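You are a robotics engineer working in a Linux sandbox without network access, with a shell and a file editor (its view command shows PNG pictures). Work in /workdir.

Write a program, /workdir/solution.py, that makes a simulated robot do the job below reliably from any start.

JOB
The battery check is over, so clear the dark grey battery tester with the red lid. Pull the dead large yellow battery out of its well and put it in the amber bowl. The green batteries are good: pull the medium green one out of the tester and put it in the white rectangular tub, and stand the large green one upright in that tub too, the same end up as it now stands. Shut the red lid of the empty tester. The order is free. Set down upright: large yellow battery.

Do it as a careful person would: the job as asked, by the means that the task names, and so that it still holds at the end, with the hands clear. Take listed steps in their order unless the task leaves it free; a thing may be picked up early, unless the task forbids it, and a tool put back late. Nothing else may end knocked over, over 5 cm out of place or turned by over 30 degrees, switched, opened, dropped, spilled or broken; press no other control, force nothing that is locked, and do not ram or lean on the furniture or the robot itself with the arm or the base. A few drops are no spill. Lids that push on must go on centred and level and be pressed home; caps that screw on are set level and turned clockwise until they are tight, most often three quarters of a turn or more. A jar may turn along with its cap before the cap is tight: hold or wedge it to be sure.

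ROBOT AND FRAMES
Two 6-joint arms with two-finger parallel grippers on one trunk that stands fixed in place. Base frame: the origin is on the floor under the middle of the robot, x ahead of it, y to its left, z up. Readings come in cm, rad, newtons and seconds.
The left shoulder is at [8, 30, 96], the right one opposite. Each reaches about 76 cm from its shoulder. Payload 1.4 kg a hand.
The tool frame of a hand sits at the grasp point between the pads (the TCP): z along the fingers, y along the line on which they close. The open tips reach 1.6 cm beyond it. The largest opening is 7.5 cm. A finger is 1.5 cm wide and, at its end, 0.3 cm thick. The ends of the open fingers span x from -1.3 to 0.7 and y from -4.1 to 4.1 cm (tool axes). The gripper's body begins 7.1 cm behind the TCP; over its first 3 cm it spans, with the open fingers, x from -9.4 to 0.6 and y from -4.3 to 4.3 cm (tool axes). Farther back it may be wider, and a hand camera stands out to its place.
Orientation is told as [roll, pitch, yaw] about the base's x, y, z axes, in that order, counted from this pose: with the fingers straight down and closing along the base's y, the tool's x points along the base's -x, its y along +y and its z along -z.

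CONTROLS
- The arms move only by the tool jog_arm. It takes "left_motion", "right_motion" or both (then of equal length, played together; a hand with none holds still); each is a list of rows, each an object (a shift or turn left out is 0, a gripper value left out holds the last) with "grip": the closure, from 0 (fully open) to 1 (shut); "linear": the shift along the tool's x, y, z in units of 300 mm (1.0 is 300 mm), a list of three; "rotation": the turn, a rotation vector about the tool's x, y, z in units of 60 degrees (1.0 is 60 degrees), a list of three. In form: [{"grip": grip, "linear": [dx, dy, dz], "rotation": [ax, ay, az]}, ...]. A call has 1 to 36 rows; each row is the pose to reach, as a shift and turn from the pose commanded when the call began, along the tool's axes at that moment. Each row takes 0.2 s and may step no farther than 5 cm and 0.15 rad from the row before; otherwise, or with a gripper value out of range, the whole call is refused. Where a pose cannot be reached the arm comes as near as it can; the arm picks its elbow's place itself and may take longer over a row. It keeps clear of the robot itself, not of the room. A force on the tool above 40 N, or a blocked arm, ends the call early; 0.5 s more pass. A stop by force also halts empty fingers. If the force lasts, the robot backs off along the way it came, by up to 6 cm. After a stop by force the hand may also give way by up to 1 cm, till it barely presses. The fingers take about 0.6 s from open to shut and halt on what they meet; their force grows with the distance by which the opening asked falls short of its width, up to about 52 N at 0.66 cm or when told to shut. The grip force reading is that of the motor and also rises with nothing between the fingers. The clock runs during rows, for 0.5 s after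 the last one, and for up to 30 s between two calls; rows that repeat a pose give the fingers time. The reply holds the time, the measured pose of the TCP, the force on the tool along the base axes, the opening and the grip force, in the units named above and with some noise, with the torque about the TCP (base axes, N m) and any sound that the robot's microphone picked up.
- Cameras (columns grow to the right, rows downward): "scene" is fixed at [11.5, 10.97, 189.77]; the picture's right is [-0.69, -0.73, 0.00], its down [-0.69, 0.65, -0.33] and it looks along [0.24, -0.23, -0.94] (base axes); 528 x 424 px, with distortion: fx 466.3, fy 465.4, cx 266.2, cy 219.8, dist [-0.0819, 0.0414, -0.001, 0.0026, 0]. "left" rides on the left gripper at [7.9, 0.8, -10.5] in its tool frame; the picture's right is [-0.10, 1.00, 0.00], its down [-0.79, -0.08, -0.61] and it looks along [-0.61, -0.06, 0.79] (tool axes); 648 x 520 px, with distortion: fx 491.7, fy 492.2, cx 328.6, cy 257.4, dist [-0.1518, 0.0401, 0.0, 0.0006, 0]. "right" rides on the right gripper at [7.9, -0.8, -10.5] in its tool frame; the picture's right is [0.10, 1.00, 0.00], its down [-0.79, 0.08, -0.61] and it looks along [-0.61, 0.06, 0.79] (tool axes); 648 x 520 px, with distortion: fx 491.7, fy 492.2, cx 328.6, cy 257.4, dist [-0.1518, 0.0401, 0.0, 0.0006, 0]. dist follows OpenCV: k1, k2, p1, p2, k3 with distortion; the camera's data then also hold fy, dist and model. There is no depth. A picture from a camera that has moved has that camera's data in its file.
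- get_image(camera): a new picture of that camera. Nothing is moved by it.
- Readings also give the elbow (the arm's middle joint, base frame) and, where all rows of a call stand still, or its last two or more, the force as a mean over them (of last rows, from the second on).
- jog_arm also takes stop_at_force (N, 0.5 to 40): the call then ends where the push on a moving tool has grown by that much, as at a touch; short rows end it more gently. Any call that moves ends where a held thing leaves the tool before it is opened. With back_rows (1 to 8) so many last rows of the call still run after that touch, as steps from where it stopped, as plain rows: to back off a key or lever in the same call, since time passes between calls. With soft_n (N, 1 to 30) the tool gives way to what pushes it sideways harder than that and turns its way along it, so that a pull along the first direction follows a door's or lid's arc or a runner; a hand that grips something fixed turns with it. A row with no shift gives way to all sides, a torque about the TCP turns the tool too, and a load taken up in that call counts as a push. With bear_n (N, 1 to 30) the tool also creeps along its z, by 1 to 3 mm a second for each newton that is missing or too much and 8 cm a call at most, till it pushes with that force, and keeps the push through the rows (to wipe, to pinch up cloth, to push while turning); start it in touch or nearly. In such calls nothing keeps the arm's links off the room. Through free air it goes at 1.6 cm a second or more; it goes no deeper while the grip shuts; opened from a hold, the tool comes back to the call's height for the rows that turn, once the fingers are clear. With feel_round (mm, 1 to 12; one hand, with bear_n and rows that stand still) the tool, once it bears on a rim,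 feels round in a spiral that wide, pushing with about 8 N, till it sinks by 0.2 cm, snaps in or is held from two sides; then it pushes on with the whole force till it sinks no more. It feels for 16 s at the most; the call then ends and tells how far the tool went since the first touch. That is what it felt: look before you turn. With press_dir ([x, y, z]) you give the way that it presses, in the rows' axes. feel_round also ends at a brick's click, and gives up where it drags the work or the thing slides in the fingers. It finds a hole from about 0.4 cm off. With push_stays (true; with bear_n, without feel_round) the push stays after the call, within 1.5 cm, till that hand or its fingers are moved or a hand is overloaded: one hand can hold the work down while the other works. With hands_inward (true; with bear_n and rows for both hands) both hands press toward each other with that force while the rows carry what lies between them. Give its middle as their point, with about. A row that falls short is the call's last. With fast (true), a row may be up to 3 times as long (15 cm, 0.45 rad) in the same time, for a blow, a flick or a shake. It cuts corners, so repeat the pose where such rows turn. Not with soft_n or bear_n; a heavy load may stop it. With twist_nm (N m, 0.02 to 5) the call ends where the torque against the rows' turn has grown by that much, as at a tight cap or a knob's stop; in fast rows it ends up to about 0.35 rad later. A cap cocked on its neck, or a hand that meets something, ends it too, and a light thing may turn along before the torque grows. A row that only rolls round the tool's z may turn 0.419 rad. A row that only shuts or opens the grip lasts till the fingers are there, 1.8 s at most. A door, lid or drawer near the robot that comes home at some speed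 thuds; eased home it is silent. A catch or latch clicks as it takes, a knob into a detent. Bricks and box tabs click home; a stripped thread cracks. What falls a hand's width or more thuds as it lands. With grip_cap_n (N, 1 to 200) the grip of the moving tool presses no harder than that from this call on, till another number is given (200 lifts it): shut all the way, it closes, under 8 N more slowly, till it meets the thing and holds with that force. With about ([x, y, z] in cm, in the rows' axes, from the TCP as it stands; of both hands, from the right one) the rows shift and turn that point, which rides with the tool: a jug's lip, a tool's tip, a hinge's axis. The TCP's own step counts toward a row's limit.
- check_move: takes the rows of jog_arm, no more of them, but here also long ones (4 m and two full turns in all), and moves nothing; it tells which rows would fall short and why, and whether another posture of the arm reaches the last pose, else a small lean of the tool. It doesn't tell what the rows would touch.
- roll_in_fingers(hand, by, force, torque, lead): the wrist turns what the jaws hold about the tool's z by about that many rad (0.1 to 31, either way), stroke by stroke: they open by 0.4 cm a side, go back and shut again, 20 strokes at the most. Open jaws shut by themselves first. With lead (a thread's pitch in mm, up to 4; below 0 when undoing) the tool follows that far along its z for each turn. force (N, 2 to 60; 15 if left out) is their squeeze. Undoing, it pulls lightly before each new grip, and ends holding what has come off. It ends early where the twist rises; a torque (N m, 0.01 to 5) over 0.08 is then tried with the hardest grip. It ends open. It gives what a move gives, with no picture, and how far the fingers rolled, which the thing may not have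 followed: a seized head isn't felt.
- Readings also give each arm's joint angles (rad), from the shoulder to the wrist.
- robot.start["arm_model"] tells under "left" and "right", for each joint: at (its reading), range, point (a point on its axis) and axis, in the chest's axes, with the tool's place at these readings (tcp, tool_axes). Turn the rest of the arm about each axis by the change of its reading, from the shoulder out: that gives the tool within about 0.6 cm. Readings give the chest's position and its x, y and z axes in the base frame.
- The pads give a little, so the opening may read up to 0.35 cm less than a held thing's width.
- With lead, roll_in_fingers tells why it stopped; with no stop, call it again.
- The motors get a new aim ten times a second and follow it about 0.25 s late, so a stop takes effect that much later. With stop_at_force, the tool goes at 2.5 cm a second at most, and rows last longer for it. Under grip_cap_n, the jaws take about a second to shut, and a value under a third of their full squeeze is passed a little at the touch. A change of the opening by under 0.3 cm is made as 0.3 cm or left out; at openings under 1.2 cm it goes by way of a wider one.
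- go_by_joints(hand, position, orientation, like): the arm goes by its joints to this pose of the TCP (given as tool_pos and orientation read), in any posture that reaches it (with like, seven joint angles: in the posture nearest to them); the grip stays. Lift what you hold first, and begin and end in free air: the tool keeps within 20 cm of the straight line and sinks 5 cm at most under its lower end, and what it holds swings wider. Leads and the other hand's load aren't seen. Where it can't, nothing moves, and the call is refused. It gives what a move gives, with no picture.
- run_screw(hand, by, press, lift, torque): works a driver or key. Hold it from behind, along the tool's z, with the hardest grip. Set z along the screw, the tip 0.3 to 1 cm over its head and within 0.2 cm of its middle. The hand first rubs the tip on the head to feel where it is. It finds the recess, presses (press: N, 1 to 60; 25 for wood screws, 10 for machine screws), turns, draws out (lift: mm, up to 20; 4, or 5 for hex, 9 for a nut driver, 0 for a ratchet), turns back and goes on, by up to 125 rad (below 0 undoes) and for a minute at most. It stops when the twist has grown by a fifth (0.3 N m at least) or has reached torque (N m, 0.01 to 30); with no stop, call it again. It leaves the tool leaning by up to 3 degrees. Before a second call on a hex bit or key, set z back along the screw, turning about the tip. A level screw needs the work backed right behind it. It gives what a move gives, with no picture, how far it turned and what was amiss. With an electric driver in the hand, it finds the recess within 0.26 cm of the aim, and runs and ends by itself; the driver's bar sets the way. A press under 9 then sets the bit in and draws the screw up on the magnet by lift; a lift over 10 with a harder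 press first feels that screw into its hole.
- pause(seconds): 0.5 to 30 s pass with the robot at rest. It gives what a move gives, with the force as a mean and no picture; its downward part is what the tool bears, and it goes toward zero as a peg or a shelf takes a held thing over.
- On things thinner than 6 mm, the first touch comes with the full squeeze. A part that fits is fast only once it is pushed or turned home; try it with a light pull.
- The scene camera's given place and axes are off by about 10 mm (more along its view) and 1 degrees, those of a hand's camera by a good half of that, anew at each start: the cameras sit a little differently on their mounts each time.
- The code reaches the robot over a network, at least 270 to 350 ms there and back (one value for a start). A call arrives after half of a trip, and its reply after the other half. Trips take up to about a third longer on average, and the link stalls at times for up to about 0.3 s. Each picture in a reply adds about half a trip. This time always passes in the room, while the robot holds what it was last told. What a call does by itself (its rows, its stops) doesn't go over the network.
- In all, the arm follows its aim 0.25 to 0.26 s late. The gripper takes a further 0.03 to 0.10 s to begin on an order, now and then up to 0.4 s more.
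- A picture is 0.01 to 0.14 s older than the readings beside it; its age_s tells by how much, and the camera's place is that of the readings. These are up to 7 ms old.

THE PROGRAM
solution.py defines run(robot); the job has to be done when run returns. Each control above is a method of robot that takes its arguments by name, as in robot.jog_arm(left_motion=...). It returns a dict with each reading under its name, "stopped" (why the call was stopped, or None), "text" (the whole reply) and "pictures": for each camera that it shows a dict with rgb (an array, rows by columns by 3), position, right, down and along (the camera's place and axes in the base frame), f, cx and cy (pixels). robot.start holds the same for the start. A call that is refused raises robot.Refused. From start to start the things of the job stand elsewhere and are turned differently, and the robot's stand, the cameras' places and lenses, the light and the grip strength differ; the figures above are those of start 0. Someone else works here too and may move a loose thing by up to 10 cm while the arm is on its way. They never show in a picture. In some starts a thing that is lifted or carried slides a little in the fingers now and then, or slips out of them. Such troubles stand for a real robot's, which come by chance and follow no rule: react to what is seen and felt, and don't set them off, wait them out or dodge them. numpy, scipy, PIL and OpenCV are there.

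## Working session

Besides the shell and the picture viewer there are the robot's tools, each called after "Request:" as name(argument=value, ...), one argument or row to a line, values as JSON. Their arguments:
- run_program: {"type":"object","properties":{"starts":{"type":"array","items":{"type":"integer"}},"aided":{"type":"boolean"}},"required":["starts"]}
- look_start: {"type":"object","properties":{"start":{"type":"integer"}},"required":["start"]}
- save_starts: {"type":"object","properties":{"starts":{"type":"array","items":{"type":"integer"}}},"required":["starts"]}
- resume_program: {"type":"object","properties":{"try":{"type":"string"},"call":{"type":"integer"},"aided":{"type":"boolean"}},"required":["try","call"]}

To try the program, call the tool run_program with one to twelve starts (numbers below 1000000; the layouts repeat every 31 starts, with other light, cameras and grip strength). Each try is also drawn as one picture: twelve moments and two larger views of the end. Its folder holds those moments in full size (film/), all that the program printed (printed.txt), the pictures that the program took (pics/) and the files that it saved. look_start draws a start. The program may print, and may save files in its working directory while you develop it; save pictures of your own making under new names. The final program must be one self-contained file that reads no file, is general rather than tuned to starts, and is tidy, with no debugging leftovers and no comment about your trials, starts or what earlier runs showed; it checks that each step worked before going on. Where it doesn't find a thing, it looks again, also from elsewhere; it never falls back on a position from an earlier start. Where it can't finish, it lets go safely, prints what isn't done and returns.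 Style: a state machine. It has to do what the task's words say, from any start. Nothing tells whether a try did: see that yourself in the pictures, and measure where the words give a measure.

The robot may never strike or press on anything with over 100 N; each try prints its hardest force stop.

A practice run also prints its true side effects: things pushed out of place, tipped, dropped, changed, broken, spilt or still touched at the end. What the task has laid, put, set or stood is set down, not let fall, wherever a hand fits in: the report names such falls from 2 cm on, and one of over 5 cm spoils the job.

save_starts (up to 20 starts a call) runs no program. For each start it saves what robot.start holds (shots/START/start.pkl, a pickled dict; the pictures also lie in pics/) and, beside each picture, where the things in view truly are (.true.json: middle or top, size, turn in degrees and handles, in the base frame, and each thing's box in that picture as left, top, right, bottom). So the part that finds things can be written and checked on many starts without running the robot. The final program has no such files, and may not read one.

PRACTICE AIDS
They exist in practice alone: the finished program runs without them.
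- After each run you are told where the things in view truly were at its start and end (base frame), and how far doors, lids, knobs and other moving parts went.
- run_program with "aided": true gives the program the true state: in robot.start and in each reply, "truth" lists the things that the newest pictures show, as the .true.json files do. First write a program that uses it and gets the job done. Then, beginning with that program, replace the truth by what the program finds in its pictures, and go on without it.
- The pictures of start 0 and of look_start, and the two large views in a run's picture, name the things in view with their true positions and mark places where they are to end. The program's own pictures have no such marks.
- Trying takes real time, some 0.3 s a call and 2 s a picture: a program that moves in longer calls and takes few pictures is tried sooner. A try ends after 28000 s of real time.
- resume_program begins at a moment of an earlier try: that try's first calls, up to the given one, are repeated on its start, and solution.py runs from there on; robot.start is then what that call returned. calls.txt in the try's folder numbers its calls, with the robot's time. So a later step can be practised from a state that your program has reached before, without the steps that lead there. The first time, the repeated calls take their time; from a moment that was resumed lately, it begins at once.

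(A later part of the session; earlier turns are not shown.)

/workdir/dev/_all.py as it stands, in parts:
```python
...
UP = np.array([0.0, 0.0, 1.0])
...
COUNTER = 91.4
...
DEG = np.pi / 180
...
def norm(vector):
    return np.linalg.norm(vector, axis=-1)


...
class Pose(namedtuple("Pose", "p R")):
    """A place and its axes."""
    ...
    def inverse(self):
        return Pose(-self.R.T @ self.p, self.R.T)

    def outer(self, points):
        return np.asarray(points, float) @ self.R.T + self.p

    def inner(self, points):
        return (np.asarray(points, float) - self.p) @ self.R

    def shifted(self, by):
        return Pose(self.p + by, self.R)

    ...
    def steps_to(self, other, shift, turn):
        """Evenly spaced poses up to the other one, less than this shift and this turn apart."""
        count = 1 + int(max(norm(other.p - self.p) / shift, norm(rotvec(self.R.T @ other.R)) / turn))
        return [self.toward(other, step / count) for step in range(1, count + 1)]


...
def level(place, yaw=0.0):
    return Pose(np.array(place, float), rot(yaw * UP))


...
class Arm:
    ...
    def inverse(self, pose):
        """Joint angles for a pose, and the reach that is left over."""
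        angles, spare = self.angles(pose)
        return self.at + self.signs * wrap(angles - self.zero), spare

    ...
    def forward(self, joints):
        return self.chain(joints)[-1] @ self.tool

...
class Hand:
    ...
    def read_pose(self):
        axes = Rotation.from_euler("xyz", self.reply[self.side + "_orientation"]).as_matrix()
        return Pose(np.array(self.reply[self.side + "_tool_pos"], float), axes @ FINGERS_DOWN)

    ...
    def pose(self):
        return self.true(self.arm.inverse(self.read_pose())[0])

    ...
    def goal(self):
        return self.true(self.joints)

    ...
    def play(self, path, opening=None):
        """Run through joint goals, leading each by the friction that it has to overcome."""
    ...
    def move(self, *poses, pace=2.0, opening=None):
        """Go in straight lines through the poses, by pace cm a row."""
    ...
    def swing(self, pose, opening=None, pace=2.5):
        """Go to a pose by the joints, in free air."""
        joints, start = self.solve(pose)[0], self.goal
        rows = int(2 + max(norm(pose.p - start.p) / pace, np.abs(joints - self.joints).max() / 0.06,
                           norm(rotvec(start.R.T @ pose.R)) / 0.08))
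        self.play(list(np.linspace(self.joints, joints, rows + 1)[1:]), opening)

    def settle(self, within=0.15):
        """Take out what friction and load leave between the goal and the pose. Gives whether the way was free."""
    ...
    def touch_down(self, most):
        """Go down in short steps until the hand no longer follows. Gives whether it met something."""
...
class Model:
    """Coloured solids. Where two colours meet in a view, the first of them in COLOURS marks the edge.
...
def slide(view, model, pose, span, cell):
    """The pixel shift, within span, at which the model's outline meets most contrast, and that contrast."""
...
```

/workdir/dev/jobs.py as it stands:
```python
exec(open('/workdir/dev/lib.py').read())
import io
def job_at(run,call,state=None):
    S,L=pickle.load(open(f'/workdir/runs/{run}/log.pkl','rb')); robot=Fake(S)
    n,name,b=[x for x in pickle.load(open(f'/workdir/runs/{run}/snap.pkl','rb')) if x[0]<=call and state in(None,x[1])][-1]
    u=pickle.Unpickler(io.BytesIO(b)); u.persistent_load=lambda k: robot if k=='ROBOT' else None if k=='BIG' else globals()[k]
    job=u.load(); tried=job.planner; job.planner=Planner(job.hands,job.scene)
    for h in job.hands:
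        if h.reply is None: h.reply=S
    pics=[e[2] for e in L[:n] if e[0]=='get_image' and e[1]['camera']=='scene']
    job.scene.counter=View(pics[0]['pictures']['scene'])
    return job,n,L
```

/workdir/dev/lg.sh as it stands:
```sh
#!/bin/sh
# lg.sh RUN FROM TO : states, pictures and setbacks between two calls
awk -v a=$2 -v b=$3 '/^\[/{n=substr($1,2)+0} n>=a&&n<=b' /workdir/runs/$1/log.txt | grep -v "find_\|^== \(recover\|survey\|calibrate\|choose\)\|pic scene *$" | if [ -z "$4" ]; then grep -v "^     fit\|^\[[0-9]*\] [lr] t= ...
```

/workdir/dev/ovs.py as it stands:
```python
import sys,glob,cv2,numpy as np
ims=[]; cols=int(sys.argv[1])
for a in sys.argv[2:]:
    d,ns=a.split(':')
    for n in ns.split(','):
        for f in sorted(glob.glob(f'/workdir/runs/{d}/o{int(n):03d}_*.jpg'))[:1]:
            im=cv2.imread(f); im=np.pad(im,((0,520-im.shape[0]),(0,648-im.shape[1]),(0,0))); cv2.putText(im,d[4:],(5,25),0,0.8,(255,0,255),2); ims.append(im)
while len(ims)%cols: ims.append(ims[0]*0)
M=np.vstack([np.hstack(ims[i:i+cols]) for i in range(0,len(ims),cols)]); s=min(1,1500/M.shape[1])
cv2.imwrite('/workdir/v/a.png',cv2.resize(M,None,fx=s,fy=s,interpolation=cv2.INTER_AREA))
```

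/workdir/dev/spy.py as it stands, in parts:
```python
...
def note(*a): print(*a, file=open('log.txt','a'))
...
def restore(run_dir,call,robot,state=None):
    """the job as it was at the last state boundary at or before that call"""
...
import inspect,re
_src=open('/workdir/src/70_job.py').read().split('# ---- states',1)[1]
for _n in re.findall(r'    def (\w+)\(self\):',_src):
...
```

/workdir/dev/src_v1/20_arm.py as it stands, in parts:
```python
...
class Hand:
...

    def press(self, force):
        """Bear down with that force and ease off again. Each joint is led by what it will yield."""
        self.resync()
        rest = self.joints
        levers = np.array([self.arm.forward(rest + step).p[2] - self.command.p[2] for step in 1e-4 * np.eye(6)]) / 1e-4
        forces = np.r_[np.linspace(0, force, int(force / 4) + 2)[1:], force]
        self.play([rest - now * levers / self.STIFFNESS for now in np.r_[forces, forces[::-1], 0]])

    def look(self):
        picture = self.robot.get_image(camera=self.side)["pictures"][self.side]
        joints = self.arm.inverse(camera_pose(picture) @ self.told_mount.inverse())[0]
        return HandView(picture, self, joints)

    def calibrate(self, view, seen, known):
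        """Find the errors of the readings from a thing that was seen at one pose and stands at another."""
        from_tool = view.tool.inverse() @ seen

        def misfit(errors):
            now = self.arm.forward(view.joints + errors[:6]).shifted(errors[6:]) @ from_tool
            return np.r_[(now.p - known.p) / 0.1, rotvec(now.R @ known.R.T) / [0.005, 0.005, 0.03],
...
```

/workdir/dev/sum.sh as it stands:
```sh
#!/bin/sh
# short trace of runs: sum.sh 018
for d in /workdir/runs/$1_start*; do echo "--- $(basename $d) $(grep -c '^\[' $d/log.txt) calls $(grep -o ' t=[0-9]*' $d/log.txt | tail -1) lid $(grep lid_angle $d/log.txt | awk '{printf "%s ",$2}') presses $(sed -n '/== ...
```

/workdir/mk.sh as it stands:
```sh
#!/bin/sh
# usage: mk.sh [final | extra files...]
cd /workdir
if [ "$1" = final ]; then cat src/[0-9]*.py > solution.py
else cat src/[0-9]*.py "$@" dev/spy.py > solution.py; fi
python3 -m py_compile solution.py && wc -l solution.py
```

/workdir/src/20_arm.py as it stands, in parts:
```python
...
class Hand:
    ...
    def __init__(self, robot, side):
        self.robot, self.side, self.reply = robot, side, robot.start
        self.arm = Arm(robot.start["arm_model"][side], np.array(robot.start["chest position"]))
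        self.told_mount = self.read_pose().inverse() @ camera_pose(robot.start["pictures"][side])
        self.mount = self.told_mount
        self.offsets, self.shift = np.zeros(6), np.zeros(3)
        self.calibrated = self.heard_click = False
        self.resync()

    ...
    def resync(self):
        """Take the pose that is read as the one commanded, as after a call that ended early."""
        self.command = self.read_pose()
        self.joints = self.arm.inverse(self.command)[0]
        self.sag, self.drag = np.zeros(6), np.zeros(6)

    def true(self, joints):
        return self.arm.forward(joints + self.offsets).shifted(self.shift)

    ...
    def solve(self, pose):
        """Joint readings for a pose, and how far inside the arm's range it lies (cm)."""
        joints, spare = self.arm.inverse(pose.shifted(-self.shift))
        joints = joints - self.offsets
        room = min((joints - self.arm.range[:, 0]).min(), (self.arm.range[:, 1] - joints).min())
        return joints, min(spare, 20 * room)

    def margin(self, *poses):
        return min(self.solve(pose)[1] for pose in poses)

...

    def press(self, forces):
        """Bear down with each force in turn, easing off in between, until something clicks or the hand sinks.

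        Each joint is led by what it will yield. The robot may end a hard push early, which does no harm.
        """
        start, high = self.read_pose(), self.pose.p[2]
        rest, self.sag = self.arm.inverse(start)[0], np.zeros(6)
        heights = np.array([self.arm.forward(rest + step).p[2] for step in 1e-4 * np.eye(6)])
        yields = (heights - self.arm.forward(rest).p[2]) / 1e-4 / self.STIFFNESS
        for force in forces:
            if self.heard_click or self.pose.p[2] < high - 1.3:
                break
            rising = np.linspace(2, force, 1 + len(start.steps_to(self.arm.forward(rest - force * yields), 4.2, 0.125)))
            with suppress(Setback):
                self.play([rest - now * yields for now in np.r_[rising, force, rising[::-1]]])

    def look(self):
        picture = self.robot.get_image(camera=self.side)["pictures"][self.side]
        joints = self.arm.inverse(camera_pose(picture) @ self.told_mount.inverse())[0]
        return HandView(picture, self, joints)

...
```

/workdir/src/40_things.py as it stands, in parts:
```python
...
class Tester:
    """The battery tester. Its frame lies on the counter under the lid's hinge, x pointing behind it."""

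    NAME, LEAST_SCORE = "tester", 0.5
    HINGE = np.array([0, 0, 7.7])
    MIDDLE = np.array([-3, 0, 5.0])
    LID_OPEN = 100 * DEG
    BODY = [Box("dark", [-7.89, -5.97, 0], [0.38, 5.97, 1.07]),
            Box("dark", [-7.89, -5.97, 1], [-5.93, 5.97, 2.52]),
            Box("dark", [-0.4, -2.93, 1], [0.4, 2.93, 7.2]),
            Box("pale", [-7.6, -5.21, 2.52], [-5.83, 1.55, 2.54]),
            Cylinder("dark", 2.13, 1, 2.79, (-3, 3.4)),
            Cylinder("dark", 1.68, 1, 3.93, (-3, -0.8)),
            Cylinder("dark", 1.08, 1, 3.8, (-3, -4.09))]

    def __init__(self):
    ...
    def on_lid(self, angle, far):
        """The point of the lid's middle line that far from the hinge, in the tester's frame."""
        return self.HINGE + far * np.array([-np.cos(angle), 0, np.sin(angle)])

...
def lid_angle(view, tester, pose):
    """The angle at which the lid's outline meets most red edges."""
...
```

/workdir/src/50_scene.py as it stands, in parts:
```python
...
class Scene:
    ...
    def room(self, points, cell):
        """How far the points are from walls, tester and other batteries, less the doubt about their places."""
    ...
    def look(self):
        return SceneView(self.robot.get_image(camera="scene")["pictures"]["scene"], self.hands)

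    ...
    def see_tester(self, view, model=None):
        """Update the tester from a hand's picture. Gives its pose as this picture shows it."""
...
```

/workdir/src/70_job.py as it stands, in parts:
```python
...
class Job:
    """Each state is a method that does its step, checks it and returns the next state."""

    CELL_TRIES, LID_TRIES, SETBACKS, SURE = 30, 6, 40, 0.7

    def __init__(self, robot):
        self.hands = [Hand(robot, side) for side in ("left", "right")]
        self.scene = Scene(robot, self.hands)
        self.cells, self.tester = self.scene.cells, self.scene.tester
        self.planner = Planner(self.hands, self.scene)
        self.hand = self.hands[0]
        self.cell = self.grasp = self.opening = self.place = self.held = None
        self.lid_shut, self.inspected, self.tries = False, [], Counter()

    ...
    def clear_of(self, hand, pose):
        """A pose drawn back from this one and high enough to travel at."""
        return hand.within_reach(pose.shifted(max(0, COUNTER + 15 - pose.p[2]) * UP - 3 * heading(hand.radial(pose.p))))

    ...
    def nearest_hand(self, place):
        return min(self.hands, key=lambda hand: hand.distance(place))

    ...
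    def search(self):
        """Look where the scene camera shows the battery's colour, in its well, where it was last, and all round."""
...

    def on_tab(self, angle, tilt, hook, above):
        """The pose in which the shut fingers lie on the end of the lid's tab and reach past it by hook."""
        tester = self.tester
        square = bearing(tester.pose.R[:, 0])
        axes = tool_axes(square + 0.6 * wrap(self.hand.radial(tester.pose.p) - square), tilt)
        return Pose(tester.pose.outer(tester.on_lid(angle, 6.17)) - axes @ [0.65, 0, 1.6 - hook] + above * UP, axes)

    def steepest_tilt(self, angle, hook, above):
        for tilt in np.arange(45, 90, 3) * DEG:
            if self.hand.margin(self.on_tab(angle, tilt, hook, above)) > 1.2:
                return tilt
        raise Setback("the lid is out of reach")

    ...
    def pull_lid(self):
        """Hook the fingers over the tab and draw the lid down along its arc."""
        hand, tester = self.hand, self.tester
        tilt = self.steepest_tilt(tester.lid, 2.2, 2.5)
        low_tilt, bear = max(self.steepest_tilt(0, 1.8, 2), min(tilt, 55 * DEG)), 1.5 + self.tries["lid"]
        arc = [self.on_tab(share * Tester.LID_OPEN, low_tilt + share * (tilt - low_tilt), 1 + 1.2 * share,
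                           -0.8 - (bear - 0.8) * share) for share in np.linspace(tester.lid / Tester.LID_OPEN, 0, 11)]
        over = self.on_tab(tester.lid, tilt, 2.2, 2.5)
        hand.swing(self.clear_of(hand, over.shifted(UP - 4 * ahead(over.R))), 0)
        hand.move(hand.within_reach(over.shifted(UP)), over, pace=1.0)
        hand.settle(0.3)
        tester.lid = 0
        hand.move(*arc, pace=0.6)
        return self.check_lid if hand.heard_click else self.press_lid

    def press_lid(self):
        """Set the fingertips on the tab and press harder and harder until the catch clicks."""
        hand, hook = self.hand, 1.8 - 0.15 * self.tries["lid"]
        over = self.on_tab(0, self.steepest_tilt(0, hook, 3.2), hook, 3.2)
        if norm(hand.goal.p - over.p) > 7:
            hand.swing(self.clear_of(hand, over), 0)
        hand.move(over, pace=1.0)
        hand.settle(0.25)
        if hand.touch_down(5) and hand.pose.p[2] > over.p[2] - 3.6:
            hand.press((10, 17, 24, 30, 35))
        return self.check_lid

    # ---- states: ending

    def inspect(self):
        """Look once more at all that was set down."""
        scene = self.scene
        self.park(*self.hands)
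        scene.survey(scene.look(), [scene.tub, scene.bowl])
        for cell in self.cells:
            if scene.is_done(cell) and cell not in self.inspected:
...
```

```bash
cd /workdir; dev/sum.sh 042 40 | grep -v "== examine\|staged drop$"
```

```text
--- 042_start16 307 calls  t=539 lid 100 5 5 6 5 6  presses 63 clicks 0
[35] rop large green battery [ 41.35  -2.79 100.62]
[42] == search large green battery 
[132] rop large yellow battery [ 48.45  29.64 101.1 ]
[139] == search large yellow battery 
--- 042_start17 249 calls  t=480 lid 100 1  presses 8 clicks 1
[16] == search large green battery 
[38] rop large green battery [ 47.51 -18.39 101.  ]
[45] == search large green battery 
[144] rop large yellow battery [ 41.47  21.63 101.36]
[151] == search large yellow battery 
--- 042_start8 217 calls  t=386 lid 100 0  presses 8 clicks 1
[38] rop large green battery [ 59.91  -0.22 100.96]
[45] == search large green battery 
[108] rop large yellow battery [ 68.22  36.18 100.15]
[115] == search large yellow battery 
--- 042_start9 286 calls  t=526 lid 100 1  presses 9 clicks 1
[32] rop large green battery [ 45.16 -12.22 101.01]
[39] == search large green battery 
[143] rop large yellow battery [ 42.54  33.34 101.17]
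[150] == search large yellow battery 
```

```bash
cd /workdir; n=$(awk '/^\[/{n=substr($1,2)+0} /== check_lid/{print n; exit}' runs/042_start16/log.txt); dev/lg.sh 042_start16 $n $((n+36)) all | grep -v "route\|end_ev" | sed 's/ w=.*gf=[0-9.]*//' | cut -c1-170
```

```text
[207] pic left medium[38.0, -17.0, 94.3]
     fit [ 37.04 -18.11  93.93] up=[-0.    0.02  1.  ] f=0.81 
== check_lid  
[208] l t=364 n=13 read=[ 39.15  15.08 107.95] F=[ 4.  -2.2  4. ]  
[209] pic left 
     fit [54.31 10.06 91.23] up=[-0.01 -0.    1.  ] f=0.93 
     lid_angle 100
== pull_lid  
[210] l t=368 n=8 read=[ 51.27  11.65 109.58] F=[-6.6  3.4 -5.2]  
[211] l t=370 n=8 read=[ 57.86   9.57 108.75] F=[-5.7  1.  -3.8]  
[212] l t=371 n=1 read=[ 58.06   9.4  108.28] F=[ 3.3 -1.4  3. ]  
[213] l t=372 n=1 read=[ 57.87   9.49 107.8 ] F=[ 0.7 -0.6  2.4]  
[214] l t=379 n=30 read=[ 50.91   9.04 101.31] F=[ 6.4 -2.5  5.5]  
== press_lid  
[215] l t=381 n=4 read=[ 49.96   9.49 102.18] F=[-8.   4.4 -4.2]  
[216] l t=382 n=1 read=[ 50.17   9.45 102.61] F=[-3.7  0.9 -1.9]  
[217] l t=383 n=3 read=[ 50.16   9.45 101.76] F=[ 1.1 -0.5  1.5]  
[218] l t=384 n=3 read=[ 50.43   9.34 101.46] F=[ 1.8 -0.3  2.8]  
[219] l t=386 n=3 read=[ 51.05   9.1  101.38] F=[ 3.2 -2.5  2.9]  
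[220] l t=387 n=3 read=[ 51.51   8.82 101.3 ] F=[ 4.  -1.5  5.6]  
[221] l t=390 n=7 read=[ 51.89   8.82 101.34] F=[ 2.3 -2.   1.3]  
[222] l t=393 n=11 read=[ 51.84   9.1  101.39] F=[ 6.  -3.4  2.1]  
[223] l t=397 n=15 read=[ 52.22   8.93 101.33] F=[-0.2  0.5 -1.6]  
[224] l t=401 n=17 read=[ 52.11   9.06 101.3 ] F=[-1.3  0.8 -1.6]  
[225] l t=404 n=19 read=[ 53.34   8.6  101.62] F=[-3.4  1.6  1.5] stopped in row 11 (left hand): the arm was blocked (hand on something outside); 
== check_lid  
[226] l t=406 n=4 read=[ 49.52  10.2  104.49] F=[ 0.1  0.8 -3. ]  ['stops so far: 1']
[227] l t=408 n=8 read=[ 38.49  15.18 106.51] F=[ 5.8 -3.1  3.4]  ['stops so far: 1']
[228] pic left lid[52.4, 10.0, 99.3]a4.0 tester[50.9, 10.0, 95.0]
     fit [54.11  9.83 91.06] up=[-0.01  0.    1.  ] f=0.84 
     lid_angle 5
== press_lid  
[229] l t=411 n=5 read=[ 45.91  10.96 104.88] F=[-5.1  2.6 -3.2]  ['stops so far: 1']
[230] l t=413 n=5 read=[ 48.17   9.85 101.17] F=[-0.8  0.3  2. ]  ['stops so far: 1']
[231] l t=414 n=1 read=[ 48.99   9.59 101.37] F=[ 0.3 -0.2  1.8]  ['stops so far: 1']
[232] l t=415 n=1 read=[ 49.08   9.61 101.35] F=[ 6.7 -2.9  4.8]  ['stops so far: 1']
[233] l t=416 n=1 read=[ 49.15   9.72 101.36] F=[ 0.1 -0.7 -0.8]  ['stops so far: 1']
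[234] l t=417 n=1 read=[ 49.23   9.77 101.64] F=[ 1.2 -0.7 -0.8]  ['stops so far: 1']
[235] l t=418 n=3 read=[ 48.21   9.96 100.22] F=[-0.9  0.7  1.2]  ['stops so far: 1']
[236] l t=420 n=3 read=[48.15 10.07 99.4 ] F=[0.3 0.4 1.8]  ['stops so far: 1']
[237] l t=421 n=3 read=[48.09 10.05 98.59] F=[-0.4 -0.2  0.3]  ['stops so far: 1']
[238] l t=423 n=3 read=[47.98 10.07 97.79] F=[ 1.7 -1.2  0.6]  ['stops so far: 1']
[239] l t=424 n=3 read=[47.96 10.1  97.02] F=[ 0.7 -0.2  1.9]  ['stops so far: 1']
[240] l t=425 n=3 read=[47.89 10.2  96.37] F=[ 2.4 -1.5  2.7]  ['stops so far: 1']
[241] l t=427 n=3 read=[47.89 10.13 95.78] F=[ 4.9 -2.3  4.3]  ['stops so far: 1']
== check_lid  
[242] l t=429 n=7 read=[ 46.99  10.28 100.92] F=[-0.5 -0.2 -2.8]  ['stops so far: 1']
[243] l t=431 n=4 read=[ 44.74  11.38 105.07] F=[-0.2  0.  -2.5]  ['stops so far: 1']
```

View /workdir/runs/042_start16/film.png

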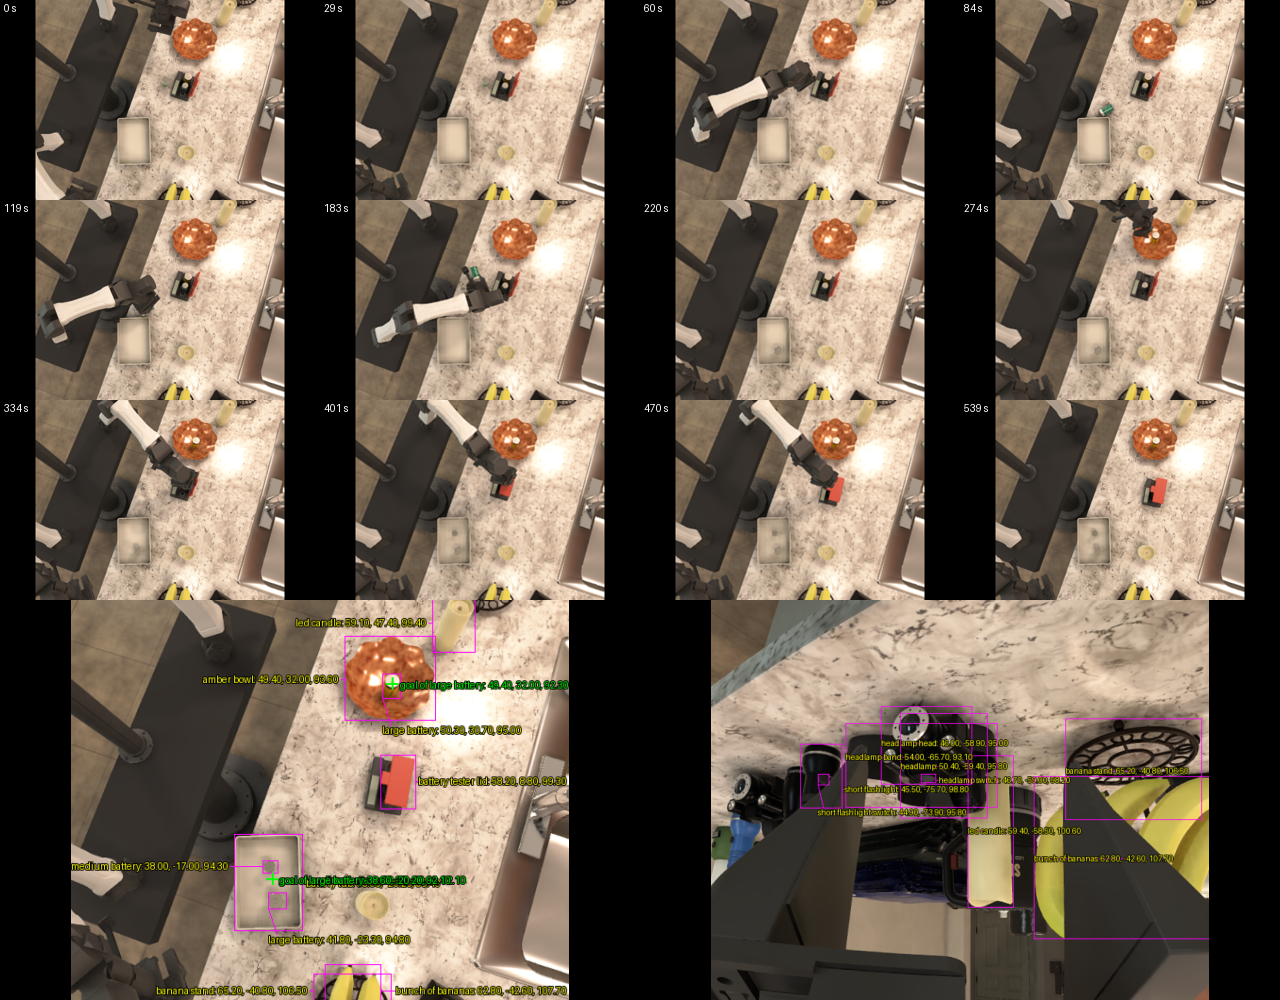

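```bash
cd /workdir; python3 - <<'E'
import re,glob,numpy as np
for f in sorted(glob.glob('runs/0[2-4]*/log.txt')):
    if f<'runs/028': continue
    T=open(f).read()
    m=re.search(r'== press_lid.*?(?=== check_lid)',T,re.S)
    if not m: continue
    rows=re.findall(r'\[\d+\] (\w) t=\d+ n=(\d+) read=\[([^\]]*)\] F=\[([^\]]*)\](.*)',m.group(0))
    P=np.array([[float(x) for x in r[2].split()] for r in rows]); n=[int(r[1]) for r in rows]
    k=[i for i in range(1,len(n)) if n[i]==3 and n[i-1]!=3 or i==1 and n[i]==3][0]; pr=[i for i in range(k,len(n)) if n[i]>3]
    d=lambda i:np.linalg.norm((P[i]-[6,30 if rows[0][0]=='l' else -30,0])[:2])
    click=[i for i,r in enumerate(rows) if 'click' in r[4]]
    print(f.split('/')[1].ljust(12),f"d={d(k-1):.0f} touch steps {(pr[0] if pr else len(n))-k} slide {d((pr[0] if pr else len(n))-1)-d(k-1):.1f} presses {len(pr)} slide {d(len(n)-1)-d(k-1):.1f}",'click' if click else 'NO',' blocked' if 'blocked' in m.group(0) else '')
E
```

```text
028_start36  d=64 touch steps 4 slide 0.6 presses 3 slide 0.5 click 
029_start10  d=61 touch steps 5 slide 0.2 presses 1 slide 0.2 click 
030_start13  d=60 touch steps 3 slide 0.6 presses 2 slide 0.5 click 
034_start3   d=62 touch steps 7 slide 0.1 presses 0 slide 0.1 NO 
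035_start0   d=48 touch steps 4 slide 1.3 presses 2 slide 1.5 click 
035_start3   d=61 touch steps 4 slide 0.7 presses 5 slide 0.9 click  blocked
036_start1   d=61 touch steps 4 slide 0.8 presses 2 slide 0.9 click 
036_start4   d=61 touch steps 4 slide 0.8 presses 4 slide 1.9 click  blocked
036_start6   d=61 touch steps 4 slide 1.1 presses 2 slide 1.2 click 
036_start7   d=55 touch steps 3 slide 0.8 presses 3 slide 1.1 click 
037_start13  d=61 touch steps 2 slide -0.1 presses 1 slide -0.6 click 
037_start14  d=63 touch steps 4 slide 0.2 presses 4 slide 1.6 click  blocked
037_start15  d=61 touch steps 4 slide -0.2 presses 2 slide -0.1 click 
037_start19  d=61 touch steps 4 slide 0.2 presses 5 slide 0.6 click  blocked
037_start2   d=60 touch steps 4 slide 0.8 presses 5 slide 1.0 click  blocked
037_start5   d=64 touch steps 4 slide 0.6 presses 3 slide 0.6 click 
038_start13  d=60 touch steps 3 slide 0.5 presses 2 slide 0.4 click 
039_start3   d=61 touch steps 4 slide 0.7 presses 4 slide 2.2 click  blocked
040_start0   d=48 touch steps 4 slide 1.0 presses 2 slide 1.0 click 
041_start13  d=60 touch steps 3 slide 0.6 presses 2 slide 0.2 click 
042_start16  d=49 touch steps 4 slide 1.5 presses 5 slide 3.2 NO  blocked
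042_start17  d=54 touch steps 4 slide 0.6 presses 2 slide 0.5 click 
042_start8   d=61 touch steps 4 slide 1.0 presses 2 slide 0.8 click 
042_start9   d=55 touch steps 4 slide 0.9 presses 3 slide 0.9 click 
```

```bash
cd /workdir; cat > dev/lidx.py <<'E'


def lid_trial(job,tilt,hook,forces,tag):
    hand,sc,tester=job.hand,job.scene,job.tester
    def where(txt):
        view=hand.look(); P=sc.see_tester(view,Model(Tester.BODY)); tip=P.inner(view.tool.outer([0.4,0,1.6]))
        note(f"## {tag} {txt} F={np.array(hand.reply[hand.side+'_ft_force'])} tip_in_tester={tip} read={hand.read_pose().p} tester={P.p} lid={lid_angle(view,tester,P)/DEG:.0f} click={hand.heard_click}")
    over=job.on_tab(0,tilt,hook,3.5)
    hand.swing(over.shifted(2*UP),0); hand.move(over,pace=1.0); hand.settle(0.2); where('over')
    hand.touch_down(5); where('touch')
    z=hand.pose.p[2]
    hand.move(Pose(np.r_[over.p[:2],z+1],over.R)); hand.settle(0.2)
    hand.move(Pose(np.r_[over.p[:2],z-0.2],over.R),pace=0.3); where('again')
    start=hand.read_pose(); rest=hand.arm.inverse(start)[0]; sag=hand.sag
    heights=np.array([hand.arm.forward(rest+s).p[2] for s in 1e-4*np.eye(6)])
    yields=(heights-hand.arm.forward(rest).p[2])/1e-4/hand.STIFFNESS; base=hand.joints; last=0
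    try:
        for f in forces:
            k=max(3,len(start.steps_to(hand.arm.forward(rest-(f-last)*yields),2,0.06)))
            hand.play([base-now*yields for now in np.r_[np.linspace(last,f,k+1)[1:],f,f]]); last=f; where(f'press {f}')
            if hand.heard_click: break
        hand.play([base-now*yields for now in np.linspace(last,0,10)])
    except Setback as e: note('## stop',e); where('stopped')
    hand.move(hand.goal.shifted(3*UP)); where('after')
def run(robot):
    d,call=open('/workdir/dev/resume.txt').read().split()[:2]
    job,name=restore(d,int(call),robot,'press_lid'); job.hand.heard_click=False
    for tilt,hook,forces in eval(open('/workdir/dev/lidx.txt').read()):
        lid_trial(job,tilt*DEG,hook,forces,f't{tilt}')
        if job.hand.heard_click: break
E
echo "042_start16 214" > dev/resume.txt; echo "[(55,1.2,(5,10,15,20,25,30,35)),(20,1.8,(5,10,15,20,25,30,35))]" > dev/lidx.txt; ./mk.sh dev/lidx.py
```

```text
2085 solution.py
```

Request:
resume_program(
  try="042_start16",
  call=214,
  aided=true,
)

```text
start 16: the program crashed; ended at 415 s after 23 calls; force stops 0; side effects: d cell3 was dropped, not set down; large battery was let fall 6 cm into its place; picture: runs/043_start16/film.png
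truly, at the start (base frame, cm): large battery middle [52.0, 13.4, 95.6], turned -90.0 degrees; amber bowl middle [49.4, 32.0, 93.6], turned -177.0 degrees; medium battery middle [52.0, 9.2, 96.2], turned -90.0 degrees; battery tub middle [38.6, -20.2, 93.4], turned 111.0 degrees; large battery middle [43.2, 9.0, 94.4], turned -85.0 degrees; battery tester lid middle [55.4, 10.0, 101.3], turned to 100.0 degrees (shut 0.0, open 100.0); battery tester middle [51.2, 10.0, 95.0], turned -90.0 degrees; led candle middle [59.1, 47.4, 99.4], turned 10.0 degrees; headlamp band middle [54.0, -65.7, 93.1], its own corners [[48.3, -63.0, 91.5], [49.1, -55.4, 91.5], [49.1, -55.4, 94.7], [48.3, -63.0, 94.7]], 18% lying open; bunch of bananas middle [62.8, -42.6, 107.7], turned -90.0 degrees; banana stand middle [65.2, -40.8, 106.5], turned -90.0 degrees
truly, at the end (base frame, cm): large battery middle [50.3, 30.7, 95.0], turned -96.0 degrees; amber bowl middle [49.4, 32.0, 93.6], turned -177.0 degrees; medium battery middle [38.0, -17.0, 94.3], turned -140.0 degrees; battery tub middle [38.6, -20.2, 93.4], turned 111.0 degrees; large battery middle [41.8, -23.3, 94.8], turned 9.0 degrees; battery tester lid middle [52.5, 10.1, 99.3], turned to 4.0 degrees (shut 0.0, open 100.0); battery tester middle [50.9, 10.0, 95.0], turned -89.0 degrees; headlamp switch middle [46.7, -59.0, 98.2], slid to -0.0 (shut 0.0, open 0.2); headlamp head middle [46.0, -58.9, 95.0], turned to 0.0 degrees (shut 0.0, open 60.0); led candle middle [60.6, -17.7, 99.3], turned 60.0 degrees; headlamp middle [50.4, -59.4, 95.8], turned -96.0 degrees; bunch of bananas middle [62.8, -42.6, 107.7], turned -90.0 degrees; led candle middle [59.4, -58.5, 100.6], turned 110.0 degrees; short flashlight switch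 middle [44.9, -73.9, 95.8], slid to -0.0 (shut 0.0, open 0.2); headlamp band middle [54.0, -65.7, 93.1], its own corners [[48.3, -63.0, 91.5], [49.1, -55.4, 91.5], [49.1, -55.4, 94.7], [48.3, -63.0, 94.7]], 18% lying open; short flashlight middle [45.5, -75.7, 98.8], turned -160.0 degrees
truly, parts that move: battery tester lid turns from 0 (shut) to 100 (open) degrees: 100 at the start, 3.1 to 100 on the way, 4 at the end; two-way radio talk key slides from 0 (shut) to 2 (open) mm: -0 at the start, -0 to -0 on the way, -0 at the end; tap lever turns from 0 (shut) to 35 (open) degrees: 0 at the start, 0 to 0 on the way, 0 at the end; tap spout turns from -18 (shut) to 30 (open) degrees: -18 at the start, -18 to -18 on the way, -18 at the end; headlamp switch slides from 0 (shut) to 2 (open) mm: -0 at the start, -0 to -0 on the way, -0 at the end; headlamp head turns from 0 (shut) to 60 (open) degrees: 0 at the start, 0 to 0 on the way, 0 at the end; short flashlight switch slides from 0 (shut) to 2 (open) mm: -0 at the start, -0 to -0 on the way, -0 at the end
Traceback (most recent call last):
  File "solution.py", line 2082, in run
    try: _run(Spy(robot))
         ~~~~^^^^^^^^^^^^
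  File "solution.py", line 1969, in run
    lid_trial(job,tilt*DEG,hook,forces,f't{tilt}')
    ~~~~~~~~~^^^^^^^^^^^^^^^^^^^^^^^^^^^^^^^^^^^^^
  File "solution.py", line 1949, in lid_trial
    hand.swing(over.shifted(2*UP),0); hand.move(over,pace=1.0); hand.settle(0.2); where('over')
                                      ~~~~~~~~~^^^^^^^^^^^^^^^
  File "solution.py", line 288, in move
    raise Setback(f"a pose is beyond the {self.side} arm")
<run_path>.Setback: a pose is beyond the left arm
```

```bash
cd /workdir; grep "^##" runs/043_start16/log.txt | cut -c1-200
```

```text
## t55 over F=[ 3.6 -2.5  2.5] tip_in_tester=[-4.55 -0.66 10.37] read=[ 49.76   9.5  103.01] tester=[53.8  10.41 91.31] lid=5 click=False
## t55 touch F=[ 1.7 -2.   2.9] tip_in_tester=[-4.1  -0.85  8.69] read=[ 50.16   9.36 101.35] tester=[53.72 10.56 91.33] lid=7 click=False
## t55 again F=[ 0.3 -0.7  2.5] tip_in_tester=[-4.39 -0.69  9.1 ] read=[ 49.94   9.51 101.78] tester=[53.77 10.51 91.32] lid=97 click=False
## t55 press 5 F=[ 0.3 -0.8  6.3] tip_in_tester=[-4.32 -0.7   8.67] read=[ 49.92   9.54 101.19] tester=[53.63 10.52 91.16] lid=93 click=False
## t55 press 10 F=[-0.2 -0.2  9.6] tip_in_tester=[-4.12 -0.71  8.63] read=[ 50.     9.5  100.97] tester=[53.48 10.49 90.95] lid=92 click=False
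## stop the left arm stopped: stopped in row 5 (left hand): the arm was blocked (hand on something outside); the commanded pose is now the measured one
## t55 stopped F=[-0.2  0.3  0.9] tip_in_tester=[-3.65 -0.66  8.67] read=[ 50.85   9.29 101.7 ] tester=[53.66 10.42 91.35] lid=7 click=False
## t55 after F=[-0.7  0.3 -2. ] tip_in_tester=[-4.14 -0.49 10.8 ] read=[ 50.25   9.6  103.5 ] tester=[53.68 10.48 91.34] lid=3 click=False
```

```bash
cd /workdir; grep -ln "bear_n" dev/*.py dev/*/*.py runs/*/solution.py 2>/dev/null | head; ls runs/043_start16; grep -n "bear_n" -B6 -A10 $(grep -ln "bear_n" dev/*.py dev/*/*.py runs/*/solution.py 2>/dev/null | tail -1) | head -60; python3 dev/ovs.py 3 043_start16:4,11,17,19,21,23; grep "pic left" runs/043_start16/log.txt | cut -c1-100
```

```text
dev/e8.py
runs/012_start0/solution.py
calls.txt
film
film.png
log.pkl
log.txt
o005_001.jpg
o005_002.jpg
o010_003.jpg
o014_004.jpg
o016_005.jpg
o018_006.jpg
o020_007.jpg
o022_008.jpg
pics
printed.txt
sights.pkl
snap.pkl
solution.py
1163-def run(robot):
1164-    S=pickle.load(open('/workdir/runs/010_start0/log.pkl','rb'))[0]; now=robot.start
1165-    class R2:
1166-        start=S; Refused=robot.Refused; jog_arm=staticmethod(robot.jog_arm); get_image=staticmethod(robot.get_image)
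1167-    H=Hand(R2,'right'); H.reply=now; H.resync(); q0=H.joints.copy(); p0=H.pose.p; R0=H.pose.R
1168-    for F in (8,14,20,26,30):
1169:        r=H.reply=robot.jog_arm(right_motion=[{'linear':[0,0,0]}]*12,bear_n=F,press_dir=list(H.command.R.T@-UP))
1170-        q=H.arm.inverse(H.read_pose())[0]
1171-        note('F',F,'drift',H.pose.p-p0,'moved',1000*(q-q0),r.get('right_mean force')); H.look()
1172-        if r['stopped']: break
1173-    H.resync(); H.move(H.goal.shifted(5*UP)); H.look()
1174-
1175-
1176-# ======== dev harness
1177-import pickle, os, traceback
1178-np.set_printoptions(precision=2, suppress=True, linewidth=200)
1179-_LOG=[]; _N=[0]
[5] pic left bowl[49.4, 32.0, 93.6] large[41.8, -23.3, 94.8] large[50.3, 30.7, 95.0] lid[52.5, 10.1,
[10] pic left lid[52.5, 10.1, 99.3]a3.9
[14] pic left 
[16] pic left lid[52.5, 10.1, 99.3]a3.5
[18] pic left lid[52.5, 10.1, 99.3]a3.1
[20] pic left 
[22] pic left Traceback (most recent call last):
  File "/workdir/dev/ovs.py", line 9, in <module>
    M=np.vstack([np.hstack(ims[i:i+cols]) for i in range(0,len(ims),cols)]); s=min(1,1500/M.shape[1])
    return _nx.concatenate(arrs, 0, dtype=dtype, casting=casting)
           ~~~~~~~~~~~~~~~^^^^^^^^^^^^^^^^^^^^^^^^^^^^^^^^^^^^^^^
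ValueError: need at least one array to concatenate
```

```bash
cd /workdir; cat runs/012_start0/log.txt runs/012_start0/printed.txt 2>/dev/null | cut -c1-260 | head -20; python3 dev/ovs.py 3 043_start16:5,10,14,16,18,20
```

```text
[1] r t=179 n=12 read=[ 50.88  -8.19 102.72] F=[2.5 0.5 5.5] w=0.0 gf=37.7  
F 8 drift [ 0.94  0.5  -0.18] moved [   1.19  -11.48   80.93 -156.8     4.22    1.58] [4.44, 1.88, 6.82]
[2] pic right bowl[51.6, 9.9, 93.6] large[52.4, 9.7, 95.0] lid[52.3, -10.3, 99.3]a3.3 tester[50.8, -10.4, 95.0] tub[44.2, -32.2, 93.4]
[3] r t=183 n=12 read=[ 52.16  -7.53 102.42] F=[ 2.8 -0.2 10. ] w=0.0 gf=37.5  
F 14 drift [ 2.22  1.16 -0.48] moved [   2.46  -12.13  189.59 -390.34   10.19    3.49] [3.19, 1.15, 8.98]
[4] pic right lid[52.3, -10.3, 99.3]a3.8
[5] r t=187 n=12 read=[ 53.95  -7.25 103.11] F=[ 0.3 -1.   0.5] w=0.0 gf=37.8 stopped in row 12 (right hand): the arm was blocked (hand on something outside); the commanded pose is now the measured one ['stops so far: 1', 'stopped in row 12 (right hand): the a
F 20 drift [4.01 1.44 0.21] moved [  -0.44    6.23  291.12 -685.36   36.77    0.61] [-0.56, -0.59, 12.79]
[6] pic right lid[52.7, -10.3, 99.7]a13.4 tester[51.1, -10.4, 95.0]
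[7] r t=189 n=3 read=[ 53.79  -7.35 106.62] F=[ 0.6 -0.8 -4.3] w=0.0 gf=37.9  ['stops so far: 1']
[8] pic right 
```

View /workdir/v/a.png

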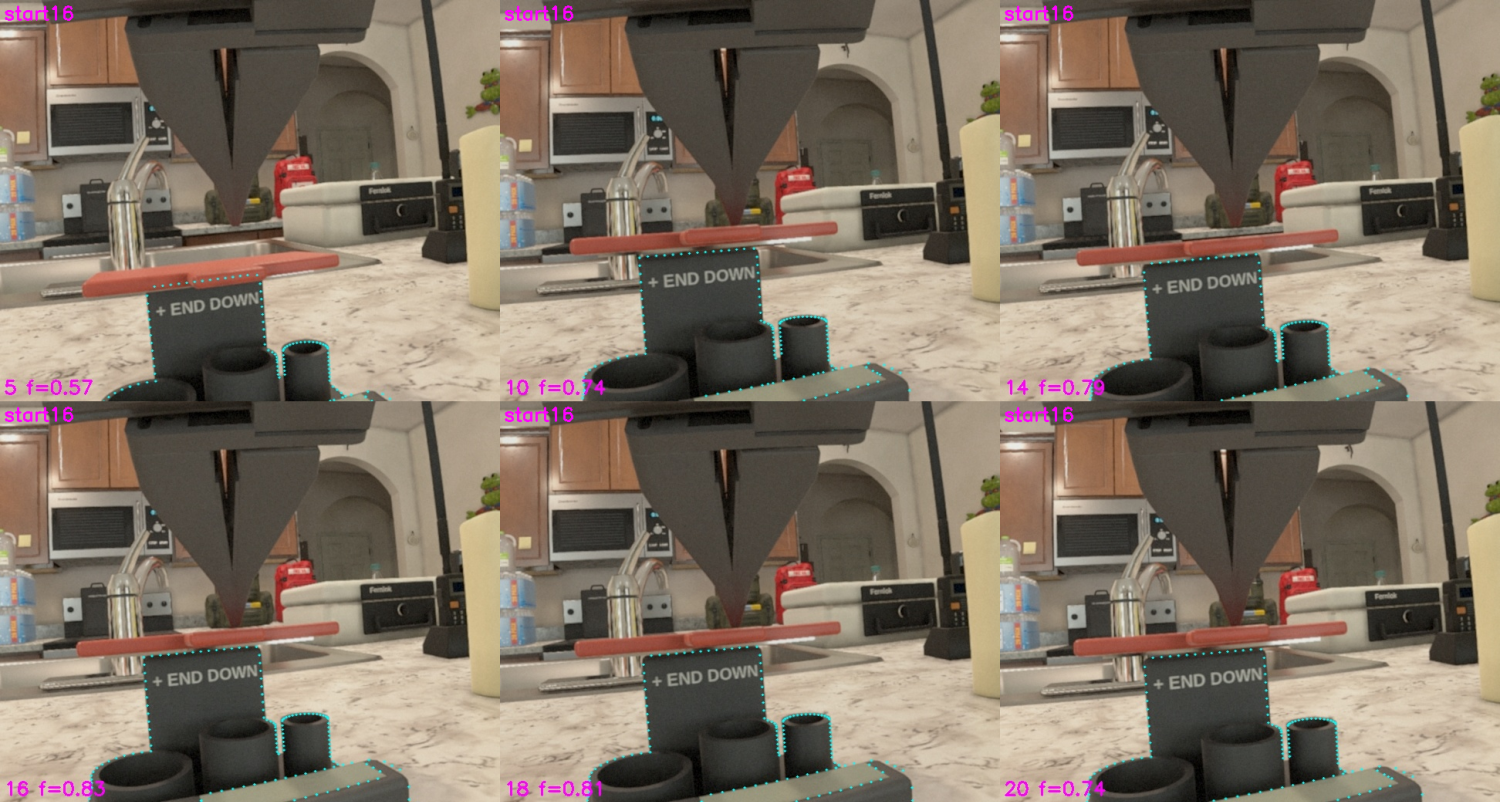

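```bash
cd /workdir; python3 - <<'E'
import sys,re; sys.path.insert(0,'/workdir/dev'); from ed import sub
s=open('/workdir/src/20_arm.py').read()
a=s.index('    def press(self, forces):'); b=s.index('    def look(self):')
s=s[:a]+'''    def press(self, force):
        """Come down softly on what is just below, bear on it with this force and ease off. Gives whether it was met.

        Each joint is led by what it will yield, so that the fingertips do not slide.
        The robot may end a hard push early, which does no harm.
        """
        start, rest = self.goal, self.joints
        levers = np.array([self.true(rest + step).p[2] - start.p[2] for step in 1e-4 * np.eye(6)]) / 1e-4
        yields = levers / self.STIFFNESS
        light = 3 / (levers @ yields)
        self.play([rest - now * yields for now in np.linspace(0, light, 7)[1:]])
        met = self.pose.p[2] > start.p[2] - 2.2
        if met:
            rising = np.linspace(light, force, 1 + len(self.goal.steps_to(self.true(rest - force * yields), 4.2, 0.125)))
            with suppress(Setback):
                self.play([rest - now * yields for now in np.r_[rising[1:], force, rising[::-1]]])
        return met

'''+s[b:]
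open('/workdir/src/20_arm.py','w').write(s)
sub('20_arm.py','''        self.offsets, self.shift = np.zeros(6), np.zeros(3)
''','''        self.offsets, self.shift, self.sag = np.zeros(6), np.zeros(3), np.zeros(6)
''')
sub('20_arm.py','''        self.joints = self.arm.inverse(self.command)[0]
        self.sag, self.drag = np.zeros(6), np.zeros(6)
''','''        self.joints, self.drag = self.arm.inverse(self.command)[0], np.zeros(6)
''')
s=open('/workdir/src/70_job.py').read()
a=s.index('    def press_lid(self):'); b=s.index('    # ---- states: ending')
s=s[:a]+'''    def press_lid(self):
        """Line the fingertips up over the tab, then press harder and harder until the catch clicks."""
        hand, far = self.hand, 4.5 + 0.08 * self.tries["lid"]
        tilt = self.steepest_tilt(0, 0, 3, least=35 * DEG)
        over = self.on_tab(0, tilt, 0, 3, far)
        if norm(hand.goal.p - over.p) > 7:
            hand.swing(self.clear_of(hand, over), 0)
        hand.move(over, pace=1.0)
        hand.settle(0.25)
        self.scene.see_tester(hand.look())
        for force in self.LID_FORCES:
            hand.move(self.on_tab(0, tilt, 0, 1.6, far), pace=0.6)
            if not hand.settle(0.2) or not hand.press(force) or hand.heard_click:
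                break
        return self.check_lid

'''+s[b:]
open('/workdir/src/70_job.py','w').write(s)
sub('70_job.py','''    def on_tab(self, angle, tilt, hook, above):
        """The pose in which the shut fingers lie on the end of the lid's tab and reach past it by hook."""''','''    def on_tab(self, angle, tilt, hook, above, far=6.17):
        """The pose in which the shut fingers lie on the lid's tab, far from the hinge, and reach on by hook."""''')
sub('70_job.py','tester.on_lid(angle, 6.17)','tester.on_lid(angle, far)')
sub('70_job.py','''    def steepest_tilt(self, angle, hook, above):
        for tilt in np.arange(45, 90, 3) * DEG:''','''    def steepest_tilt(self, angle, hook, above, least=45 * DEG):
        for tilt in np.arange(least, 90 * DEG, 3 * DEG):''')
sub('70_job.py','''        tester.lid = 0
''','''        tester.lid = Tester.LID_AJAR
''')
sub('40_things.py','    LID_OPEN = 100 * DEG\n','    LID_OPEN, LID_AJAR = 100 * DEG, 4 * DEG\n')
sub('70_job.py','''SETBACKS, SURE = 30, 6, 40, 0.7
''','''SETBACKS, SURE = 30, 6, 40, 0.7
    LID_FORCES = (14, 21, 27, 33, 38)
''')
E
python3 - <<'E'
exec(open('/workdir/dev/jobs.py').read())
job,n,L=job_at('042_start16',214,'press_lid')
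for X,Y in ((55,10),(55,0),(55,-15),(60,0),(60,15),(70,15),(70,0),(70,-5),(72,0)):
    job.tester.pose=level([X,Y,COUNTER]); h=job.hand=job.nearest_hand(job.tester.pose.p)
    out=[]
    for least in (25,35,45):
        t=job.steepest_tilt(0,0,3,least*DEG); P=job.on_tab(0,t,0,1.6,4.6); q=h.solve(P)[0]
        lev=np.array([h.true(q+s).p[2]-h.true(q).p[2] for s in 1e-4*np.eye(6)])/1e-4; y=lev/h.STIFFNESS
        led=q-38*y; room=np.minimum(led-h.arm.range[:,0],h.arm.range[:,1]-led); d=h.true(q-y).p-h.true(q).p
        out.append(f"t{t/DEG:.0f} m{h.margin(P):.1f} room{room.min():.2f}@{room.argmin()} c{lev@y:.2f} back{norm(d[:2])/-d[2]:.2f}")
    print(X,Y,h.side[0],' | '.join(out))
E
```

```text
55 10 l t31 m2.0 room0.10@3 c0.48 back0.38 | t35 m3.7 room0.22@3 c0.52 back0.42 | t45 m8.1 room0.45@3 c0.63 back0.45
55 0 l t40 m1.8 room0.18@3 c0.62 back0.37 | t41 m2.3 room0.21@3 c0.64 back0.37 | t45 m4.1 room0.34@3 c0.68 back0.38
55 -15 r t25 m1.9 room0.12@3 c0.40 back0.35 | t35 m6.1 room0.36@3 c0.49 back0.47 | t45 m10.5 room0.56@3 c0.60 back0.49
60 0 l t46 m1.0 room0.19@3 c0.74 back0.33 | t47 m1.5 room0.24@3 c0.76 back0.33 | t48 m1.9 room0.28@3 c0.77 back0.33
60 15 l t34 m0.9 room0.05@3 c0.54 back0.36 | t35 m1.4 room0.10@3 c0.55 back0.37 | t45 m5.8 room0.40@3 c0.67 back0.41
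70 15 l t52 m0.9 room0.26@3 c0.87 back0.29 | t53 m1.3 room0.31@3 c0.89 back0.30 | t54 m1.8 room0.36@3 c0.90 back0.30
70 0 l t64 m1.1 room0.47@3 c1.08 back0.22 | t65 m1.5 room0.52@3 c1.10 back0.22 | t63 m0.7 room0.42@3 c1.07 back0.22
70 -5 r t58 m1.5 room0.47@3 c0.97 back0.27 | t56 m0.7 room0.37@3 c0.95 back0.27 | t57 m1.1 room0.42@3 c0.96 back0.27
72 0 l t67 m0.6 room0.48@3 c1.14 back0.20 | t68 m1.0 room0.54@3 c1.16 back0.20 | t69 m1.4 room0.59@3 c1.17 back0.20
```

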